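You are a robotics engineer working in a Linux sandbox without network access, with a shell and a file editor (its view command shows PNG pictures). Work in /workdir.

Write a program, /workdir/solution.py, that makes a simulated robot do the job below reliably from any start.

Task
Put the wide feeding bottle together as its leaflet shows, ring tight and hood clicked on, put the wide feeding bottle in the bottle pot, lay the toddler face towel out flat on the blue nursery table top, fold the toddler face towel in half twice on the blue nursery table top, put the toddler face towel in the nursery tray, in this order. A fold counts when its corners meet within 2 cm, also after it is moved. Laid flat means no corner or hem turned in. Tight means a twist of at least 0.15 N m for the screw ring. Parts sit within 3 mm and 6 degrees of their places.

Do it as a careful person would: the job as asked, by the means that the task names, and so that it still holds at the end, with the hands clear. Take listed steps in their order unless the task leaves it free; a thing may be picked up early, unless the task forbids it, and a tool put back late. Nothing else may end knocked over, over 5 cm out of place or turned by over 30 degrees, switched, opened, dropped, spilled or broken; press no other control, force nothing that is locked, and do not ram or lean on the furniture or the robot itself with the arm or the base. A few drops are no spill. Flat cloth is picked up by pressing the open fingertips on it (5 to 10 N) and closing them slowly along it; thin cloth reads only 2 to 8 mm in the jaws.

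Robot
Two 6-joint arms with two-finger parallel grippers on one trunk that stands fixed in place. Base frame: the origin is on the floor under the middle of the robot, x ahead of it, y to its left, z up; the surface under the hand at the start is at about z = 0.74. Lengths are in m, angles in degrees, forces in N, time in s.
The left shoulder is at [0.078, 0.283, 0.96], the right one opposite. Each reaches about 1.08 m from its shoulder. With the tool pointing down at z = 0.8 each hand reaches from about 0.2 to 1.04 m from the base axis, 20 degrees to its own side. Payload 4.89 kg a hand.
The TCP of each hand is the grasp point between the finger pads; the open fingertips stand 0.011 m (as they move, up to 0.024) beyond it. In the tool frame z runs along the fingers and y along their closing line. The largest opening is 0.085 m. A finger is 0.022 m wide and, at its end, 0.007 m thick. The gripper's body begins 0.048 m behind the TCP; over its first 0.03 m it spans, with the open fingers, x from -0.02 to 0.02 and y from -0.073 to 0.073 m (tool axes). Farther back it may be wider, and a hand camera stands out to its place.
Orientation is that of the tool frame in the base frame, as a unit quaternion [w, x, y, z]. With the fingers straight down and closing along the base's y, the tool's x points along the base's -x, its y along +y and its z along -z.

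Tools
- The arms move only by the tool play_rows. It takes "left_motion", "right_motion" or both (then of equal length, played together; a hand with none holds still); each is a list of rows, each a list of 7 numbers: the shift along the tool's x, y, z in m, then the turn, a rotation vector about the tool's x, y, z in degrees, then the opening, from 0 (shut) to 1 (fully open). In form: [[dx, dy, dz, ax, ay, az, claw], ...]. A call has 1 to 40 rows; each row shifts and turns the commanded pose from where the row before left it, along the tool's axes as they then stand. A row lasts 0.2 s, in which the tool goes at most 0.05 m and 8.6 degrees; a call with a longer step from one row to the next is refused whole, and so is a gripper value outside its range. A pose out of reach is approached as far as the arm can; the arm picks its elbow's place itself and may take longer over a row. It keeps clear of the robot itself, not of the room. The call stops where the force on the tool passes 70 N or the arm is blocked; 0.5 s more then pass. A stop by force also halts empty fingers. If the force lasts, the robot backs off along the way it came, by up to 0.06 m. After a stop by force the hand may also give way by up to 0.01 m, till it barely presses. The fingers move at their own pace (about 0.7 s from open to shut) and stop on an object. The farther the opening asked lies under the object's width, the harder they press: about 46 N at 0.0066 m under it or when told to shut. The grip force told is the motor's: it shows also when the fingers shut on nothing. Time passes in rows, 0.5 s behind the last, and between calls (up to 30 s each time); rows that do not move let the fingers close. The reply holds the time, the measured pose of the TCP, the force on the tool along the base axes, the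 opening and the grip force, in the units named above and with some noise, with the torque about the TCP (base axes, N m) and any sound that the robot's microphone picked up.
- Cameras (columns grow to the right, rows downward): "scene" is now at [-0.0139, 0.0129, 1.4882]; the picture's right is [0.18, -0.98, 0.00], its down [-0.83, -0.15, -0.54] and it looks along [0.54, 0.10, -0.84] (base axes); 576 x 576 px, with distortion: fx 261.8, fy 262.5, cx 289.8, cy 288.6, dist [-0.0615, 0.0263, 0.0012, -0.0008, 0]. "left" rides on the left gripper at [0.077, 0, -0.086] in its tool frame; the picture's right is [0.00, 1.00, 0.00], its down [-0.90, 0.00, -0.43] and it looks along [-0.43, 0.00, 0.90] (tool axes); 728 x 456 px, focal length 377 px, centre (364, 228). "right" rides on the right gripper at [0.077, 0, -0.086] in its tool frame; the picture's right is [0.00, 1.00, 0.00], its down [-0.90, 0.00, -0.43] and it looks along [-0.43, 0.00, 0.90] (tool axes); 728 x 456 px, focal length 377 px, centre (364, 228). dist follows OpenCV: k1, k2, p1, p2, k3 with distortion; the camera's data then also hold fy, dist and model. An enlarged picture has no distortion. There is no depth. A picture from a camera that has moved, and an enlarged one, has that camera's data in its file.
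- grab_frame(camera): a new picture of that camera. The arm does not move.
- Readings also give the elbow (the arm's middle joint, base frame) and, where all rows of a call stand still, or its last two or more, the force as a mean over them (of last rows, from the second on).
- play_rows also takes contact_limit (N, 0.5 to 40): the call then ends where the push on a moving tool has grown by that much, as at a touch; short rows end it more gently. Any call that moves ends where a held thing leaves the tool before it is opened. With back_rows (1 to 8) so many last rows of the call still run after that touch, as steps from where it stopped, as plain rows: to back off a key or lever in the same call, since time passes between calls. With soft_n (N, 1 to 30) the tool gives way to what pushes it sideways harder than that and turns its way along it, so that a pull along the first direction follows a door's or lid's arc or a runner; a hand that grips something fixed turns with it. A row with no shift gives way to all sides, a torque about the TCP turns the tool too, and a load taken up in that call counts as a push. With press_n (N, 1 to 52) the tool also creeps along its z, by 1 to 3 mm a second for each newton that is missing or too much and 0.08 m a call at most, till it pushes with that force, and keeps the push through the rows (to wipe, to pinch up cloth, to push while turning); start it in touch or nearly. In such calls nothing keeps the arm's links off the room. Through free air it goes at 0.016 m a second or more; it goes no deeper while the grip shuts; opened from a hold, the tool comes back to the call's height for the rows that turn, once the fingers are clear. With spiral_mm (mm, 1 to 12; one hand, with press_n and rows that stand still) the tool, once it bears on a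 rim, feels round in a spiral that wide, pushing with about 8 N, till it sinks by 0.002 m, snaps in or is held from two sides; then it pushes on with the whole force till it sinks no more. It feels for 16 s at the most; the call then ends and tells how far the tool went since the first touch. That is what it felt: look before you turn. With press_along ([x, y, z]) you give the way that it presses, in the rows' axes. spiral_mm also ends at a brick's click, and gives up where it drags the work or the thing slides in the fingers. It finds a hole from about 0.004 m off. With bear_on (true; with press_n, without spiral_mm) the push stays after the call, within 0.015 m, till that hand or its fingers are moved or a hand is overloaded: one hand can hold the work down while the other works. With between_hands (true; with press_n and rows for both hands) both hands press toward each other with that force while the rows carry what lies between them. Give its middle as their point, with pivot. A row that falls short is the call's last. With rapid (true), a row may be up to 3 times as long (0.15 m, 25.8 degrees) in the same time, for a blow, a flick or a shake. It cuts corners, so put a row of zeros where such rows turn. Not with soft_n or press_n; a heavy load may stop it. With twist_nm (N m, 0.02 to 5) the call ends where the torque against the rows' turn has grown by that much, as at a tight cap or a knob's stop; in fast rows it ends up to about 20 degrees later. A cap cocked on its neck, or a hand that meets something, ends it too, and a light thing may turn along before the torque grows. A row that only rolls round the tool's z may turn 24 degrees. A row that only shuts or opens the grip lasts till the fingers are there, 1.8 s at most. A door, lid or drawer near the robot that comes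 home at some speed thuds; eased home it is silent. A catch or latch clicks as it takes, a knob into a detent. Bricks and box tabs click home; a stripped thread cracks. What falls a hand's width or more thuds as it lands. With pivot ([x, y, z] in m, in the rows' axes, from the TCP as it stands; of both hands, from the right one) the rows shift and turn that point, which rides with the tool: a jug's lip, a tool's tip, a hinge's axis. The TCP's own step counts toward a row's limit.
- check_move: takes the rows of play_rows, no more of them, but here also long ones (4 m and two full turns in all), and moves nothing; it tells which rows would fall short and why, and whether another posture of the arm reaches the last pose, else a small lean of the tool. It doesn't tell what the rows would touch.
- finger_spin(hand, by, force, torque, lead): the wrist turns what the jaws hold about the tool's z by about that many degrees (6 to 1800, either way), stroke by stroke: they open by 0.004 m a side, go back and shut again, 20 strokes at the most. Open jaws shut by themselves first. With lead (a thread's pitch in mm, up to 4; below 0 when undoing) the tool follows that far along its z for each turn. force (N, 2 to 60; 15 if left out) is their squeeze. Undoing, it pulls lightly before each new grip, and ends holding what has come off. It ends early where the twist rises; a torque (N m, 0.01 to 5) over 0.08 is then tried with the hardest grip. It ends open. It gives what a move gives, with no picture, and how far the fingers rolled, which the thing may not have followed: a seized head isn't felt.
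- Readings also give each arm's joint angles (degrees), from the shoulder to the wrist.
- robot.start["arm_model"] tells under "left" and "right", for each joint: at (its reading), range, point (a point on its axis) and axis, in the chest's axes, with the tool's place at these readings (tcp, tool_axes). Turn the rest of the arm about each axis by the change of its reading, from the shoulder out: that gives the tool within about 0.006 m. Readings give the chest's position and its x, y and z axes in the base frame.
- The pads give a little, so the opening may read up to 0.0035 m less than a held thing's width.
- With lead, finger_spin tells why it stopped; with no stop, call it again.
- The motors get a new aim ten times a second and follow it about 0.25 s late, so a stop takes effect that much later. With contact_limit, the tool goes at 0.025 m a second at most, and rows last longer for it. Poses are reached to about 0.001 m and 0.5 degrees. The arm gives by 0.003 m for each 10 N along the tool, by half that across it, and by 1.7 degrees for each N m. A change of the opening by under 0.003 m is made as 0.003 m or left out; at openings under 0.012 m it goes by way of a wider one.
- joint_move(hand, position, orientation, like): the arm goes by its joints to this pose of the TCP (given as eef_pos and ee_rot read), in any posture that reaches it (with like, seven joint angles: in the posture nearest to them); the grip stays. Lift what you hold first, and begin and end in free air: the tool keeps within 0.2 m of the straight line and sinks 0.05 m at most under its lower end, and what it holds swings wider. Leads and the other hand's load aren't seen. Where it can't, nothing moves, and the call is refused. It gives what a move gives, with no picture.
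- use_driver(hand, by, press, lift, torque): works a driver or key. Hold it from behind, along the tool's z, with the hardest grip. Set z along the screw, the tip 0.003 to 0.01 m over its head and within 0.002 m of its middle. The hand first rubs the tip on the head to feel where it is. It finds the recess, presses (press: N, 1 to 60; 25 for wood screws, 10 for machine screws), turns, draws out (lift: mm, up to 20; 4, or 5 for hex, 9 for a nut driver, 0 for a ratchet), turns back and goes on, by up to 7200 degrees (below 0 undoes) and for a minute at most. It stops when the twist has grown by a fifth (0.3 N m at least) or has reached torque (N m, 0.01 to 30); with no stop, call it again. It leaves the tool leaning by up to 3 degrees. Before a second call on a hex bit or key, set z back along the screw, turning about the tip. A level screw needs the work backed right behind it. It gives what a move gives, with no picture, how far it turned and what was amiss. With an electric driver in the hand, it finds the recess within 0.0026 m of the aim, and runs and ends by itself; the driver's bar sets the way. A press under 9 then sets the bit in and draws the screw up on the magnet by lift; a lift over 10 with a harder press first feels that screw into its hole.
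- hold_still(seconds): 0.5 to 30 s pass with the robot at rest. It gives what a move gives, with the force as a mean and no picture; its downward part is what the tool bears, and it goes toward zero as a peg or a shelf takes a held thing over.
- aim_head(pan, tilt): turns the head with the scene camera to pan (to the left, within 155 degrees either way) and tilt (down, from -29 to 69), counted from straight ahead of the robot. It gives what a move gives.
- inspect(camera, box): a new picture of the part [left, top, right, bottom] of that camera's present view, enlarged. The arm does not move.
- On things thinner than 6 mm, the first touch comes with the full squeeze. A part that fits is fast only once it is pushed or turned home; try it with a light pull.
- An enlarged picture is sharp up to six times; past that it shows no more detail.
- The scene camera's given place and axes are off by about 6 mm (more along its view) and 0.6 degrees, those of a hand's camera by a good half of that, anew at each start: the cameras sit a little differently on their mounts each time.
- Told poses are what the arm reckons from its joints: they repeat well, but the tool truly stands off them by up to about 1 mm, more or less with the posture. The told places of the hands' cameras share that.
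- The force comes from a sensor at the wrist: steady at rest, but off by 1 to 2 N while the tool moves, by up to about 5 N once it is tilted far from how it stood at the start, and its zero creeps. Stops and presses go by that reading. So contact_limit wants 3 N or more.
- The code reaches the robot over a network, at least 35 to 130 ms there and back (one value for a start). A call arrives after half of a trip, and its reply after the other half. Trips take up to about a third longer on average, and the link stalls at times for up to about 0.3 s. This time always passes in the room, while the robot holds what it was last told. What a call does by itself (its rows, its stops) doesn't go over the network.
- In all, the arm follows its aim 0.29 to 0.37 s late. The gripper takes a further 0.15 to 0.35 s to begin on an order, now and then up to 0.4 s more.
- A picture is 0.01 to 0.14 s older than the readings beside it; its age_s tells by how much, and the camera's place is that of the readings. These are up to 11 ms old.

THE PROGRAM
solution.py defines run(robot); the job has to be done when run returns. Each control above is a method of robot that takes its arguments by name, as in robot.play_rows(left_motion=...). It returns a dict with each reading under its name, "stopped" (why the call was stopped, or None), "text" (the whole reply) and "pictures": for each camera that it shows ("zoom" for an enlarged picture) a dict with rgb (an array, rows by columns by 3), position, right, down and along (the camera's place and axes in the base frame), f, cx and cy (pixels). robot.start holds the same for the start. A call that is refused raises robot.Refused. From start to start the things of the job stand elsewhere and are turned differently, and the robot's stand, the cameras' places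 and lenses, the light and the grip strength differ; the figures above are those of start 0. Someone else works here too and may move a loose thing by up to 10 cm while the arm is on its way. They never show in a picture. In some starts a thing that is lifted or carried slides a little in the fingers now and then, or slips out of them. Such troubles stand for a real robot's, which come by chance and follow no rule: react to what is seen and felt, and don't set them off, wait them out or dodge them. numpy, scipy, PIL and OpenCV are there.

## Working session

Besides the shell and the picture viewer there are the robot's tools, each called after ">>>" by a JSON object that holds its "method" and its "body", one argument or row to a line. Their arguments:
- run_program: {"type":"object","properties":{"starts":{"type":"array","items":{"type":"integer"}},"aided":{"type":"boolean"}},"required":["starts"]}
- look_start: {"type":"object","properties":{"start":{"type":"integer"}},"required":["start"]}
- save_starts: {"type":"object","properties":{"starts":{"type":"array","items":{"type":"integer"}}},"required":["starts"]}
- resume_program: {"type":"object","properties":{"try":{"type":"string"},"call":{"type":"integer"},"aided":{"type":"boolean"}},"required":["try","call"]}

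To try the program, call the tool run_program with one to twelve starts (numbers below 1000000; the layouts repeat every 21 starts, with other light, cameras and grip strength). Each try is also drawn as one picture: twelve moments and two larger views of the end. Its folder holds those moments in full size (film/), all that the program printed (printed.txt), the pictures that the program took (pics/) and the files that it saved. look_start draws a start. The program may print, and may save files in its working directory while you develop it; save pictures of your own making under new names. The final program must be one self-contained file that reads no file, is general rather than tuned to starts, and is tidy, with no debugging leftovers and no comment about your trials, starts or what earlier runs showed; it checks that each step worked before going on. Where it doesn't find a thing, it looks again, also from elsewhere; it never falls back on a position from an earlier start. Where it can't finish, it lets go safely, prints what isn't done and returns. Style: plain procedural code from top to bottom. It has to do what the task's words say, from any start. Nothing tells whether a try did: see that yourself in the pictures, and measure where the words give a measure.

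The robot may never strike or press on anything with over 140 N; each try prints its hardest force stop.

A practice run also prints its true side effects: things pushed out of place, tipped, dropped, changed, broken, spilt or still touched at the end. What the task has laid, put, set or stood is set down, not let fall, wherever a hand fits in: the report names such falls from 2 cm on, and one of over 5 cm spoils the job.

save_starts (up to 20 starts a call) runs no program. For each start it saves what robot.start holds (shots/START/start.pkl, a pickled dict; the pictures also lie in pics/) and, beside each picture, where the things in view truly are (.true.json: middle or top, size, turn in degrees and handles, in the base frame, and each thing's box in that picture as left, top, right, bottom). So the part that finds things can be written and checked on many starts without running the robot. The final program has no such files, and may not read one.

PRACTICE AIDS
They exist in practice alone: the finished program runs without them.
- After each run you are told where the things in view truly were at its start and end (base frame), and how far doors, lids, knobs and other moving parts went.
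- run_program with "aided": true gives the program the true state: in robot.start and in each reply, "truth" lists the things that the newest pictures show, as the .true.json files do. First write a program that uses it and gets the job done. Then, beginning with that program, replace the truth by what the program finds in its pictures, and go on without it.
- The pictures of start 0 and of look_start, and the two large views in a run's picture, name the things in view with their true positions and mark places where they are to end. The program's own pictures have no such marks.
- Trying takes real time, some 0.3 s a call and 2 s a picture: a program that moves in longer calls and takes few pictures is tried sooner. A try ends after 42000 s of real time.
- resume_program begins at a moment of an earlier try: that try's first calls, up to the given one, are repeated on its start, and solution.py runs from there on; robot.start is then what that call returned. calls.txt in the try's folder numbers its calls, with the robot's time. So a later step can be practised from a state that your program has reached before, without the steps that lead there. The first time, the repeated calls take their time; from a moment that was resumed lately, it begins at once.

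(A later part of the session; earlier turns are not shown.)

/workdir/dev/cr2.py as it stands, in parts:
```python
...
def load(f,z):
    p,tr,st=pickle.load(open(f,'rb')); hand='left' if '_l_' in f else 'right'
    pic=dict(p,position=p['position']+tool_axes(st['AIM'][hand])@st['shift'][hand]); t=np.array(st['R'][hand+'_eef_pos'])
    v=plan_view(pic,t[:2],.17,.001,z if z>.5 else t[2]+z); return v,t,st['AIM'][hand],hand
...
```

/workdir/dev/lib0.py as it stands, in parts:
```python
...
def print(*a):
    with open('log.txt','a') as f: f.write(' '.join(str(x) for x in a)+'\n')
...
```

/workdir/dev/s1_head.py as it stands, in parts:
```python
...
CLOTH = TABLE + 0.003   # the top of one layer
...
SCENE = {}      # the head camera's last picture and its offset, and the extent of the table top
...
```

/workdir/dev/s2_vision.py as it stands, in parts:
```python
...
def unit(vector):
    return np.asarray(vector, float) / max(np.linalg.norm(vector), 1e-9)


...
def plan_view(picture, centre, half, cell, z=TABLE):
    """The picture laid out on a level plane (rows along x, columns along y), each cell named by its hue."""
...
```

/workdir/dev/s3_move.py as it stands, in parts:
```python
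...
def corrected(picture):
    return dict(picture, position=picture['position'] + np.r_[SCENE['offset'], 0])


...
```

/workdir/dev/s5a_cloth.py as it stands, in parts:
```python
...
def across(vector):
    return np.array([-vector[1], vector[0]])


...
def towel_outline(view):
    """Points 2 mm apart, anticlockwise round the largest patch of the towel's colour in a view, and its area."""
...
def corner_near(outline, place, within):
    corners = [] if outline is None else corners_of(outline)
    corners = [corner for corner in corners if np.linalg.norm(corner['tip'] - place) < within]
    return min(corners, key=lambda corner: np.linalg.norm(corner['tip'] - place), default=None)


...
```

View /tmp/a.png

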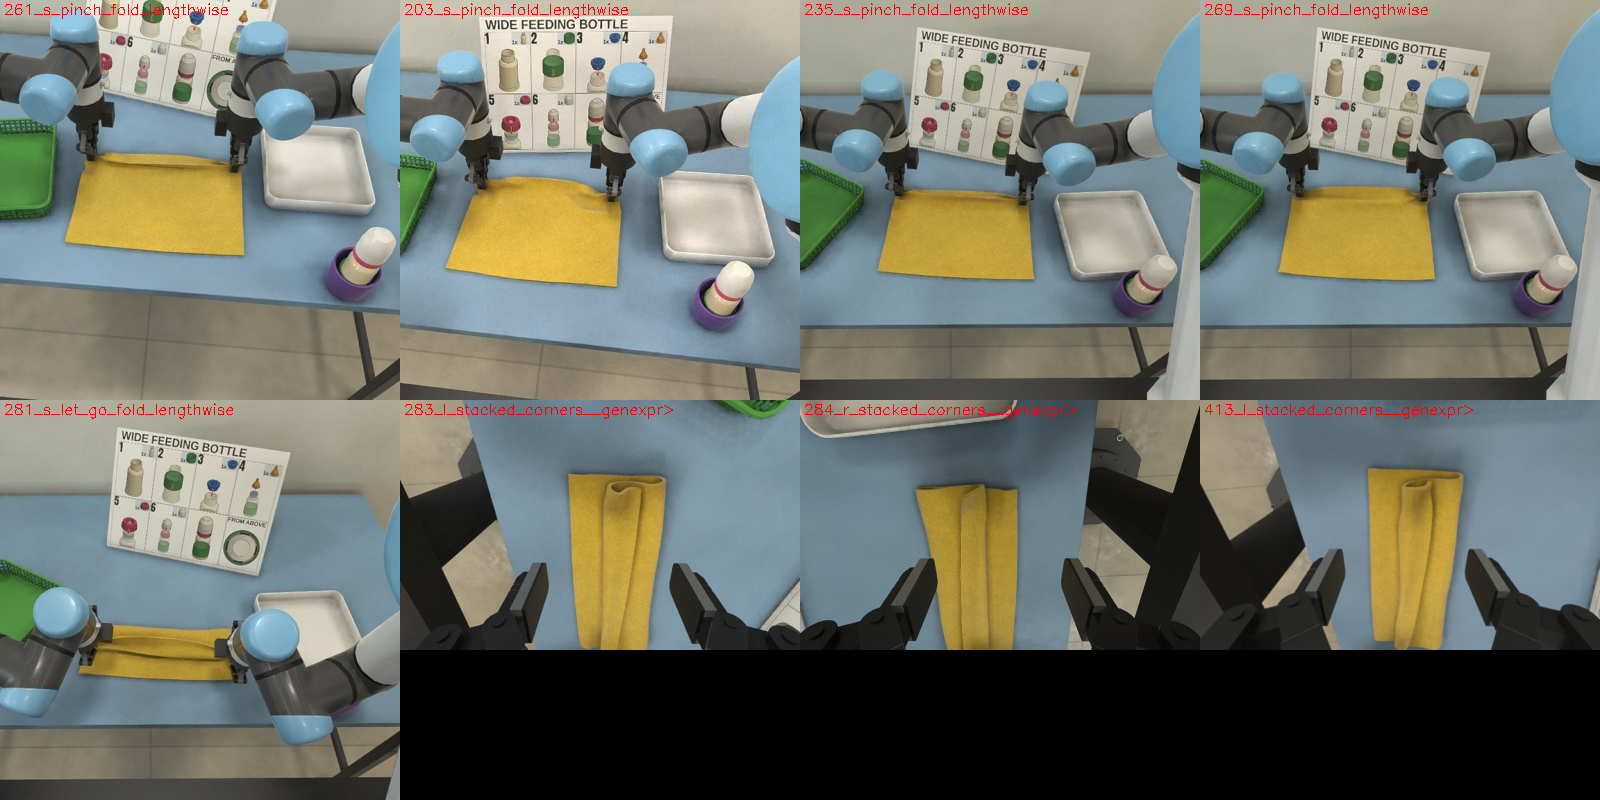

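```bash
cd /workdir; cat dev/x6.py; cat > dev/ap2.py <<'E'
"""apex choice on saved pictures: true sliver of the corner that sticks out most"""
import glob,pickle,numpy as np
src=''.join(open('/workdir/dev/'+f).read() for f in('s1_head.py','s2_vision.py','s3_move.py','s5a_cloth.py','s5b_towel.py')); exec(src)
out=[]
for f in sorted(glob.glob('runs/0[23][78]_*/*_s_take_long_hem*.pkl')):
    p,tr,st=pickle.load(open(f,'rb')); SCENE['offset']=st['offset']; R=st['R']
    hl,hr=np.array(R['left_eef_pos']),np.array(R['right_eef_pos']); middle=(hl+hr)[:2]/2; forward=-across(unit((hl-hr)[:2]))
    c=[np.array(q['own_corners']) for q in tr if 'own_corners' in q][0]
    il=np.linalg.norm(c-hl,axis=1).argmin(); ir=np.linalg.norm(c-hr,axis=1).argmin(); free=[k for k in range(4) if k not in(il,ir)]
    a,b=sorted(free,key=lambda k:-c[k,1])
    def sl(p,q,h): d=(h-q)[:2]; d/=np.linalg.norm(d); v=(p-q)[:2]; return 1000*(v[0]*d[1]-v[1]*d[0])
    sa,sb=-sl(c[a],c[b],c[il]),sl(c[b],c[a],c[ir])
    o=towel_outline(plan_view(corrected(p),middle-.1*forward,.2,.001,CLOTH))[0]
    k=corner_near(o,o[np.argmin(o@forward)],.02)
    if not k: out.append(f'{f[5:20]} none'); continue
    hand='L' if (k['tip']-middle)@across(forward)>0 else 'R'
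    who='L' if np.linalg.norm(k['tip']-c[a,:2])<np.linalg.norm(k['tip']-c[b,:2]) else 'R'
    out.append(f"{f[5:20]} L{sa:4.0f} R{sb:4.0f} -> {who} {sa if who=='L' else sb:4.0f} hand {hand if hand!=who else '.'} side {1000*(k['tip']-middle)@across(forward):4.0f} a{k['angle']:4.0f}")
for i in range(0,len(out),2): print(' | '.join(x.ljust(66) for x in out[i:i+2]))
E
python3 dev/ap2.py
```

```text
def clear_parts(robot):
    tray=PLACE['tray'][:2]
    names={v:k for k,v in _SHORT.items()}
    for i,n in enumerate(['sleeve','vent','teat','ring','hood']):
        fast=dict(step=0.045 if n=='teat' else 0.13,turn=20)
        t=TRUTH.get(names[n]); c=np.array(t['centre'][:2]) if t else PLACE[n][:2]
        h='right' if reach('right',c)<0.86 else 'left'
        park(robot,[o for o in HANDS if o!=h]); z=TABLE+PARTS[n]['hold']; yaw=grip_yaws(h,n)[0]
        d=np.array([SCENE['edge'][0]+0.17+0.065*i,tray[1]-0.21 if h=='right' else PLACE['basket'][1]+0.22])
        go(robot,h,to(c,0.91,yaw,PARTS[n]['wide'],**fast),to(),to(z=z,step=0.05),to(),to(gap=0),to(z=0.92,step=0.6*fast['step']),to(d,0.92,0,**fast),to(),to(z=z+0.004,step=0.06),to(),to(gap=0.08),to(z=0.91,step=0.08),rapid=True)
        MOUNTED.append(n); PLACE.pop(n,None)
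    try:
        h=close_on(robot,'bottle',False)[0]
        if h=='left':
            set_down(robot,h); close_on(robot,'bottle',False)
        ROUND['bottle']+=[(0.159,0.0125)]
        return put_in_pot(robot)
    except GiveUp as e:
        log('GIVEUP',e); MOUNTED.append('bottle'); PLACE.pop('bottle',None)
CYCLES=2; CAP=4800
def experiment(robot):
    _stages()
    begin(robot)
    clear_parts(robot); log('CLEARED')
    try:
        for cycle in range(CYCLES):
            tips=spread_towel(robot,cycle>0); log('FLAT')
            if fold_lengthwise(robot,tips) and fold_across(robot) and put_in_tray(robot): log('TOWEL DONE')
            if _tm.time()-_T0>CAP-1800: break
    except GiveUp as e:
        log('GIVEUP',e); print('GIVEUP',e); let_go_safely(robot)
    park(robot); shot(robot)Traceback (most recent call last):
  File "/workdir/dev/ap2.py", line 8, in <module>
    c=[np.array(q['own_corners']) for q in tr if 'own_corners' in q][0]
      ~~~~~~~~~~~~~~~~~~~~~~~~~~~~~~~~~~~~~~~~~~~~~~~~~~~~~~~~~~~~~~^^^
IndexError: list index out of range
```

```bash
cd /workdir; sed -i "s/    c=\[np.array(q\['own_corners'\]) for q in tr if 'own_corners' in q\]\[0\]/    c=[np.array(q['own_corners']) for q in tr or [] if 'own_corners' in q]\n    if not c: continue\n    c=c[0]/" dev/ap2.py; python3 dev/ap2.py
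```

```text
027_start1/067_ L  14 R  56 -> R   56 hand . side  -43 a  89       | 027_start1/190_ L  90 R  22 -> L   90 hand . side   55 a  88      
027_start10/076 L -20 R  88 -> R   88 hand . side  -38 a  90       | 027_start16/063 L  38 R  -4 -> L   38 hand . side   26 a  93      
027_start2/065_ L  41 R   5 -> L   41 hand . side   19 a  92       | 027_start2/096_ L  41 R  22 -> R   22 hand . side  -53 a 124      
027_start2/121_ L  41 R  26 -> R   26 hand . side  -50 a 128       | 027_start2/146_ L  51 R  15 -> R   15 hand . side  -47 a 126      
027_start2/176_ L  17 R  92 -> R   92 hand . side  -87 a  96       | 027_start2/201_ L  33 R  50 -> R   50 hand . side  -72 a 139      
027_start5/079_ L  38 R   5 -> L   38 hand . side   25 a  91       | 027_start5/201_ L  56 R  36 -> L   56 hand . side   52 a  92      
028_start12/249 L  14 R  25 -> R   25 hand . side  -19 a  92       | 028_start14/192 L  31 R  71 -> R   71 hand . side  -70 a  89      
028_start14/457 L  45 R  64 -> R   64 hand . side  -75 a  97       | 028_start15/181 L  24 R -10 -> L   24 hand . side    2 a  87      
028_start15/225 L  97 R -19 -> L   97 hand . side   56 a  95       | 028_start15/354 L  86 R   9 -> L   86 hand . side   66 a  91      
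028_start15/407 L  41 R  40 -> R   40 hand . side  -15 a  92       | 028_start15/450 L 118 R -12 -> L  118 hand . side   38 a  95      
028_start17/184 L  71 R  -3 -> L   71 hand . side   45 a  93       | 028_start19/217 L  76 R  16 -> L   76 hand . side   66 a  90      
028_start19/271 L  -4 R  94 -> R   94 hand . side  -44 a  96       | 028_start19/325 L  59 R   3 -> L   59 hand . side   35 a  97      
028_start19/479 L  90 R   8 -> L   90 hand . side   45 a 111       | 028_start8/207_ L  79 R  53 -> L   79 hand . side   89 a  97      
038_start66/069 L   4 R  23 -> R   23 hand . side  -10 a  97       | 038_start66/125 L  -8 R 101 -> R  101 hand . side  -46 a  92      
038_start66/182 L  -1 R  99 -> R   99 hand . side  -57 a  92       | 038_start66/239 L  33 R  46 -> R   46 hand . side  -47 a  91      
038_start66/321 L  55 R  45 -> L   55 hand . side   56 a  91       | 038_start67/209 L -17 R  84 -> R   84 hand . side  -49 a  89      
038_start67/503 L  68 R   7 -> L   68 hand . side   37 a  90       | 038_start67/561 L  76 R   8 -> L   76 hand . side   39 a  94      
038_start67/619 L  80 R   7 -> L   80 hand . side   51 a  94       | 038_start69/172 L  22 R  45 -> R   45 hand . side  -37 a  89      
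038_start69/347 L  75 R  44 -> L   75 hand . side   90 a  93       | 038_start69/531 L  72 R  31 -> L   72 hand . side   73 a  92      
038_start70/209 L  16 R  77 -> R   77 hand . side  -44 a 106       | 038_start70/266 L  15 R  53 -> R   53 hand . side  -41 a 102      
038_start72/210 L  52 R  12 -> L   52 hand . side   32 a  89       | 038_start72/464 L  81 R  23 -> L   81 hand . side   70 a  96      
038_start74/186 L -38 R 109 -> R  109 hand . side  -46 a  92       | 038_start74/358 L  37 R  10 -> L   37 hand . side   13 a  92      
038_start74/415 L  44 R  19 -> L   44 hand . side   40 a  91       | 038_start74/643 L  35 R  17 -> L   35 hand . side   43 a  89      
038_start76/177 L  95 R  11 -> L   95 hand . side   67 a  91       | 038_start76/215 L  42 R  44 -> R   44 hand . side  -50 a  90      
038_start76/253 L  83 R  13 -> L   83 hand . side   69 a  88       | 038_start76/291 L  82 R  12 -> L   82 hand . side   65 a  91      
038_start76/348 L  88 R  20 -> L   88 hand . side   64 a  92       | 038_start76/405 L 112 R   7 -> L  112 hand . side   50 a  92      
038_start76/462 L  10 R  28 -> R   28 hand . side  -18 a  92       | 038_start81/199 L   3 R  79 -> R   79 hand . side  -39 a  92      
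038_start81/256 L  80 R  -1 -> L   80 hand . side   56 a  90       | 038_start81/313 L  36 R   7 -> L   36 hand . side   39 a  91      
038_start81/422 L 118 R -43 -> L  118 hand . side   65 a 105       | 038_start81/558 L  34 R  54 -> R   54 hand . side  -44 a  92      
```

```bash
cd /workdir && wc -l dev/s*.py && cat dev/s1_head.py dev/s3_move.py
```

```text
   81 dev/s1_head.py
  183 dev/s2_vision.py
  240 dev/s3_move.py
  484 dev/s4_bottle.py
  119 dev/s5a_cloth.py
  383 dev/s5b_towel.py
  186 dev/s5c_fold.py
   40 dev/s9_run.py
   13 dev/sheet.py
    9 dev/slide.py
 1738 total
"""Assembles the feeding bottle and stands it in its pot, then spreads the towel, folds it twice and trays it."""
from itertools import product

import cv2
import numpy as np
from scipy.ndimage import gaussian_filter1d, minimum_filter1d
from scipy.spatial.transform import Rotation

TABLE = 0.74
TABLE_DEPTH = 0.73
TABLE_THICK = 0.036
HANDS = ('left', 'right')
SIDE = {'left': 1, 'right': -1}
SHOULDER = {'left': np.array([0.02, 0.29]), 'right': np.array([0.02, -0.29])}
ARM_BASE = {'left': np.array([0.06, 0.42]), 'right': np.array([0.06, -0.42])}
FULLY_OPEN = 0.085
FINGERS_DOWN = np.diag([-1.0, 1.0, -1.0])
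TRAVEL = 0.925
AHEAD = np.array([0.65, 0.0])

# Hues as (log red/green, log blue/green), counted from the hue of the table top.
HUES = {'table': (0, 0), 'white': (0.21, -0.17), 'beige': (0.27, -0.32), 'yellow': (0.40, -0.78),
        'green': (-0.38, -0.50), 'blue': (-0.33, 0.31), 'pink': (0.75, 0.10), 'purple': (0.42, 0.42)}
# How much each hue speaks for a thing.
LOOKS = {'bottle': {'beige': 1, 'white': 0.7}, 'sleeve': {'green': 1}, 'vent': {'blue': 1}, 'teat': {'yellow': 1},
         'ring': {'pink': 1}, 'hood': {'white': 1}, 'pot': {'purple': 1}, 'tray': {'white': 1, 'beige': 1},
         'basket': {'green': 1, 'yellow': 1}, 'leaflet': {'white': 1, 'beige': 1, 'green': 1, 'pink': 1}}
# Round things by their profile of (height, radius); oblong things by half length, half width and height.
ROUND = {
    'bottle': [(0, 0.028), (0.011, 0.028), (0.078, 0.025), (0.105, 0.018)],
    'sleeve': [(0, 0.0285), (0.032, 0.029)],
    'vent': [(0, 0.0135), (0.013, 0.018), (0.016, 0.018), (0.021, 0.009)],
    'teat': [(0, 0.016), (0.003, 0.017), (0.036, 0.005), (0.040, 0.003)],
    'ring': [(0, 0.0245), (0.010, 0.025), (0.022, 0.0225)],
    'hood': [(0, 0.024), (0.022, 0.025), (0.052, 0.0125)],
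    'pot': [(0, 0.036), (0.060, 0.040)],
}
OBLONG = {'leaflet': (0.0, 0.210, 0.265), 'tray': (0.110, 0.105, 0.035), 'basket': (0.125, 0.110, 0.045)}
LEAFLET_LEAN = 0.5

# For each part, in the leaflet's order: the height of the grasp point over its foot, the gap to come with, the gap
# that centres it, what the jaws read when they hold it, and the height of its foot on the standing bottle.
PARTS = {
    'bottle': {'hold': 0.110, 'wide': 0.074, 'snug': 0.033, 'reads': (0.031, 0.041)},
    'sleeve': {'hold': 0.024, 'wide': 0.078, 'snug': 0.054, 'reads': (0.015, 0.046), 'seat': 0.011},
    'vent': {'hold': 0.032, 'wide': 0.056, 'snug': 0.033, 'reads': (0.031, 0.039), 'seat': 0.0925},
    'teat': {'hold': 0.034, 'wide': 0.050, 'snug': 0.020, 'reads': (0.008, 0.026), 'seat': 0.110},
    'ring': {'hold': 0.022, 'wide': 0.070, 'snug': 0.046, 'reads': (0.044, 0.053), 'seat': 0.100},
    'hood': {'hold': 0.034, 'wide': 0.070, 'snug': 0.046, 'reads': (0.044, 0.053), 'seat': 0.107},
}
SLIDE = 0.03            # how far a part may have slid down in the jaws
PITCH = 0.003
THREAD = 750            # how far the ring turns from the start of its thread until it is tight

TOWEL = (0.265, 0.332)
CLOTH = TABLE + 0.003   # the top of one layer
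HANG = 1.17             # the height at which two hands hold the towel clear of the table
HIGH = 1.43             # the height at which one hand holds it while the other takes its lowest tip
HANDS_APART = 0.142
PINCH_GAP = 0.065
INSET = 0.018           # how far from the side hem a corner is pinched
FLAP = 0.045            # how much of the hem is gathered in the jaws
LANDS = 0.03            # how far beyond the hand that hem comes to lie when it is let go
PUSHED_OUT = 0.026      # how far the second fold pushes its inner layer out beyond the outer one
TO_CREASE = {'left': 0.1325, 'right': 0.1295}   # from the near hem to the far side of the first fold, while it is held
MEET = 0.02             # how close the corners of a fold have to lie
LIMITS = MEET + np.array([-0.001, -0.001, -0.001, 0, 0, 0.002, 0.005, 0.03])    # what passes, attempt by attempt
PATIENCE = 3000         # the time after which the towel is not spread again

READING = {}    # the newest readings
AIM = {}        # for each hand, what it was last told: x, y, z, yaw, tilt, lean and the gap of the jaws
PLACE = {}      # for each thing that stands on the table: x, y and yaw
SCENE = {}      # the head camera's last picture and its offset, and the extent of the table top
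HELD = {}       # for each hand that holds a part: its name and the height of the grasp point over its foot
MOUNTED = []    # the parts that are on the bottle


class GiveUp(Exception):
    """A step could not be done."""


# ---------------------------------------------------------------- moving

def tool_axes(pose):
    return Rotation.from_euler('ZYX', pose[3:6], degrees=True).as_matrix() @ FINGERS_DOWN


def tcp(hand):
    return np.array(READING[hand + '_eef_pos'], float)


def jaws(hand):
    return READING[hand + '_opening']


def measured_pose(hand, like):
    """The pose that the hand reads, with the whole turns of the yaw and the gap taken from a like pose."""
    axes = Rotation.from_quat(np.roll(READING[hand + '_ee_rot'], -1)).as_matrix()
    yaw, tilt, lean = Rotation.from_matrix(axes @ FINGERS_DOWN).as_euler('ZYX', degrees=True)
    return np.array([*tcp(hand), like[3] + (yaw - like[3] + 180) % 360 - 180, tilt, lean, like[6]])


def reach(hand, xy):
    return np.linalg.norm(np.asarray(xy)[..., :2] - ARM_BASE[hand], axis=-1)


def to(xy=None, z=None, yaw=None, gap=None, tilt=0.0, lean=0.0, step=0.048, turn=8.2):
    """The end of one leg of a hand's way; what is left out stays as it is. Step and turn are the most for a row."""
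    x, y, tilt, lean = (None,) * 4 if xy is None else (xy[0], xy[1], tilt, lean)
    return {'pose': np.array([x, y, z, yaw, tilt, lean, gap], float), 'step': step, 'turn': turn}


def ways_for(legs):
    """The poses, row by row, of the hands that the legs name; within a leg the hands keep time with each other."""
    ways = {hand: [AIM[hand]] for hand in HANDS if any(hand in leg for leg in legs)}
    for leg in legs:
        changes, count = {}, 1
        for hand, way in ways.items():
            end = leg.get(hand, to())
            change = changes[hand] = np.nan_to_num(end['pose'] - way[-1])
            count = max(count, np.linalg.norm(change[:3]) / end['step'], np.abs(change[3:6]).sum() / end['turn'])
        count = int(np.ceil(count - 1e-6))
        for hand, way in ways.items():
            start = way[-1]
            way += [start + changes[hand] * np.r_[[row / count] * 6, 1] for row in range(1, count + 1)]
    return ways


def row_between(before, after):
    axes = tool_axes(before)
    shift = axes.T @ (after[:3] - before[:3])
    turn = Rotation.from_matrix(axes.T @ tool_axes(after)).as_rotvec(degrees=True)
    if abs(turn[2]) > 8.5 and np.linalg.norm(shift) < 3e-4:
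        shift[:2] = turn[:2] = 0
    return np.round([*shift, *turn, np.clip(after[6] / FULLY_OPEN, 0, 1)], 7).tolist()


def keep_track(hand, way, stopped, press):
    """Works out where the commanded pose stands after a call, since the next rows count from there."""
    way = np.array(way)
    if stopped:
        fine = np.stack([np.interp(np.arange(0, len(way) - 0.99, 0.02), range(len(way)), part) for part in way.T], 1)
        misses = np.linalg.norm(fine[:, :3] - tcp(hand), axis=1)
        misses += np.abs((fine[:, 3] - measured_pose(hand, way[0])[3] + 180) % 360 - 180) * 0.001
        AIM[hand] = fine[misses.argmin()]
        AIM[hand][6] = way[max(1, int(np.ceil(misses.argmin() * 0.02)))][6]
    else:
        AIM[hand] = way[-1]
    now = measured_pose(hand, AIM[hand])
    astray = np.linalg.norm(now[:3] - AIM[hand][:3]) > 0.0025 or np.abs(now[3:6] - AIM[hand][3:6]).max() > 1.2
    moved = np.ptp(way[:, :3], axis=0).max() > 0
    if press:
        AIM[hand][2] = now[2] - 0.00044 * press
    elif stopped and ('measured' in stopped or astray):
        AIM[hand] = now
    elif moved and astray and np.linalg.norm(READING[hand + '_contact_force']) < 4:
        AIM[hand] = now


def play(robot, legs, **options):
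    """Plays legs, each a dict of ends by hand. Gives the reason if the robot stopped early."""
    ways = ways_for(legs)
    for first in range(0, len(next(iter(ways.values()))) - 1, 40):
        pieces = {hand: way[first:first + 41] for hand, way in ways.items()}
        rows = {hand + '_motion': [row_between(*pair) for pair in zip(piece, piece[1:])]
                for hand, piece in pieces.items()}
        READING.update(robot.play_rows(**rows, **options))
        if READING['stopped']:
            break
    for hand, piece in pieces.items():
        keep_track(hand, piece, READING['stopped'], options.get('press_n'))
    return READING['stopped']


def go(robot, hand, *ends, **options):
    return play(robot, [{hand: end} for end in ends], **options)


def line_up(robot, hand, xy, z=None):
    """Takes out what the hand's reading is still off from a place."""
    for _ in range(2):
        off = np.r_[xy, tcp(hand)[2] if z is None else z] - tcp(hand)
        if np.linalg.norm(off) > 0.0008:
            go(robot, hand, to(AIM[hand][:2] + off[:2], AIM[hand][2] + off[2]), to())


def rest_of(hand):
    return to((0.45, 0.52 * SIDE[hand]), 1.06, 0, step=0.1, turn=18)


def park(robot, hands=HANDS):
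    """Takes empty hands up and aside, out of the other's way and of the head camera's view."""
    hands = [hand for hand in hands if np.linalg.norm(AIM[hand][:3] - rest_of(hand)['pose'][:3]) > 0.02]
    low = {hand: to(z=TRAVEL) for hand in hands if AIM[hand][2] < TRAVEL - 0.005}
    if low:
        play(robot, [low])
    if hands:
        play(robot, [{hand: rest_of(hand) for hand in hands}], rapid=True)


def travel(robot, hand, xy, yaw, gap=None, z=TRAVEL):
    """Brings a hand over a place, high enough to clear everything on the table."""
    park(robot, [other for other in HANDS if other != hand])
    rise = [to(z=z)] if AIM[hand][2] < z - 0.005 else []
    if hand in HELD:
        return go(robot, hand, *rise, to(xy, z, yaw), to())
    return go(robot, hand, *rise, to(), to(xy, z, yaw, gap, step=0.09, turn=20), to(), rapid=True)


# ---------------------------------------------------------------- looking

def camera_shift(picture, hand):
    """How far a hand's camera sits off its given place, in the tool's axes, by where it shows the open finger pads."""
    edges = [((0.008, 0, 0.0105), (-0.008, 0, 0.0105), (0, -1, 0)), ((-0.011, 0, 0.005), (-0.011, 0, -0.018), (0, -1, 0)),
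             ((0.011, 0.002, 0.009), (0.011, 0.006, 0.009), (0, 0, 1)), ((0.011, 0.007, 0.007), (0.011, 0.007, 0.002), (0, 1, 0))]
    rims = np.array([[np.linspace(first, last, 8) + (0, jaws(hand) / 2, 0) + way * np.array(out)
                      for first, last, out in edges] for way in (0.0007, -0.0007)]).reshape(2, -1, 3)
    axes = tool_axes(AIM[hand])
    rims = tcp(hand) + np.concatenate([rims, rims * (1, -1, 1)], 1) @ axes.T
    light = cv2.GaussianBlur(np.log(picture['rgb'].max(2) + np.float32(8)), (0, 0), 1.0)
    best = np.zeros(3)
    for step, count in ((0.001, 10), (0.00025, 5)):
        shifts = best + step * (np.indices((2 * count + 1,) * 3).reshape(3, -1).T - count)
        points = rims - (shifts @ axes.T)[:, None, None]
        at = np.round(pixels(picture, points[..., :2], points[..., 2:])).astype(int)
        outside, inside = np.moveaxis(light[at[..., 1].clip(0, len(light) - 1), at[..., 0]], 1, 0)
        best = shifts[np.minimum(outside - inside, 0.6).sum(1).argmax()]
    return best


def hand_picture(robot, hand):
    picture = robot.grab_frame(camera=hand)['pictures'][hand]
    return dict(picture, position=picture['position'] + tool_axes(AIM[hand]) @ SCENE[hand])


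def hand_view(robot, hand, centre=None, half=0.22, z=TABLE):
    return plan_view(hand_picture(robot, hand), tcp(hand)[:2] if centre is None else centre, half, 0.001, z)


def corrected(picture):
    return dict(picture, position=picture['position'] + np.r_[SCENE['offset'], 0])


def enlarged(robot, centre, half):
    """The head camera's enlarged picture of a square on the table."""
    picture = corrected(SCENE['picture'])
    at = pixels(picture, grid(centre, half, 2 * half).reshape(-1, 2), TABLE)
    side = min(np.ptp(at, axis=0).max(), len(picture['rgb']) - 2)
    low = np.clip((at.min(0) + at.max(0) - side) / 2, 0, len(picture['rgb']) - 1 - side)
    box = [int(value) for value in (*low, *(low + side))]
    return corrected(robot.inspect(camera='scene', box=box)['pictures']['zoom'])


def loose_things():
    return [name for name in ROUND if name not in MOUNTED and name not in [held[0] for held in HELD.values()]]


def survey(robot):
    """Finds the table and the things on it with the head camera, and gives its view."""
    park(robot)
    SCENE['picture'] = robot.grab_frame(camera='scene')['pictures']['scene']
    view = plan_view(corrected(SCENE['picture']), AHEAD, 0.8, 0.002)
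    if 'edge' not in SCENE:
        trace_table(view)
    for name in OBLONG:
        if name not in PLACE or outline_fit(view, name, PLACE[name][None, :2], PLACE[name][2:], blur=0.006)[0] < 0.3:
            fit, xy, yaw = find_anywhere(view, name)
            if fit > 0.35:
                PLACE[name] = np.r_[xy, yaw]
    between = [PLACE[name][:2] for name in ('tray', 'basket') if name in PLACE]
    middle = SCENE['middle'] = np.mean(between, 0) - (0.04, 0) if len(between) == 2 else AHEAD
    close = view if 'bottle' in MOUNTED else plan_view(enlarged(robot, middle - (0, 0.04), 0.36), middle, 0.5, 0.0015)
    for name in loose_things():
        fit, xy, _ = find_anywhere(close, name)
        if fit < 0.5 and close is not view:
            fit, xy, _ = max((fit, xy, 0), find_anywhere(view, name), key=lambda found: found[0])
        if fit > 0.4:
            PLACE[name] = np.r_[xy, 0]
    return view


def glance(robot, hand, wanted):
    """Brings the places of the loose things that a hand's camera sees up to date; tells if the wanted one is there."""
    view = hand_view(robot, hand)
    seen = {}
    for name in loose_things():
        least = 0.35 if name == 'pot' and 'bottle' in MOUNTED else 0.55
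        fit, xy = find_near(view, name, PLACE[name][:2], 0.033) if name in PLACE else (0, None)
        if fit < least:
            fit, xy, _ = find_anywhere(view, name)
            fit -= 0.1
        if fit >= least:
            seen[name] = xy
    shifts = [xy - PLACE[name][:2] for name, xy in seen.items() if name in PLACE]
    shifts = [shift for shift in shifts if np.linalg.norm(shift) < 0.04]
    if shifts and not SCENE['offset'].any():
        SCENE['offset'] = np.median(shifts, 0) + 1e-9
        for place in [SCENE['edge'], SCENE['middle'], *PLACE.values()]:
            place[:2] += SCENE['offset']
    PLACE.update({name: np.r_[xy, 0] for name, xy in seen.items()})
    return wanted in seen


def search(robot, name):
    """Looks for a thing with the head camera, and then from above with each hand."""
    PLACE.pop(name, None)
    if not HELD:
        survey(robot)
    back = PLACE['leaflet'][0] - 0.12 if 'leaflet' in PLACE else 0.55
    for x, y in ((back, 0.0), (back - 0.22, 0.0), (back - 0.05, 0.25), (back - 0.22, 0.25), (back - 0.22, -0.28),
                 (back, -0.28)):
        if name in PLACE:
            return
        hand = min(HELD or HANDS, key=lambda one: reach(one, (x, y)))
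        if reach(hand, (x, y)) < 0.84:
            travel(robot, hand, (x, y), 0, FULLY_OPEN, 0.99)
            glance(robot, hand, name)
    if name not in PLACE:
        raise GiveUp(f'the {name} is not to be seen')
```

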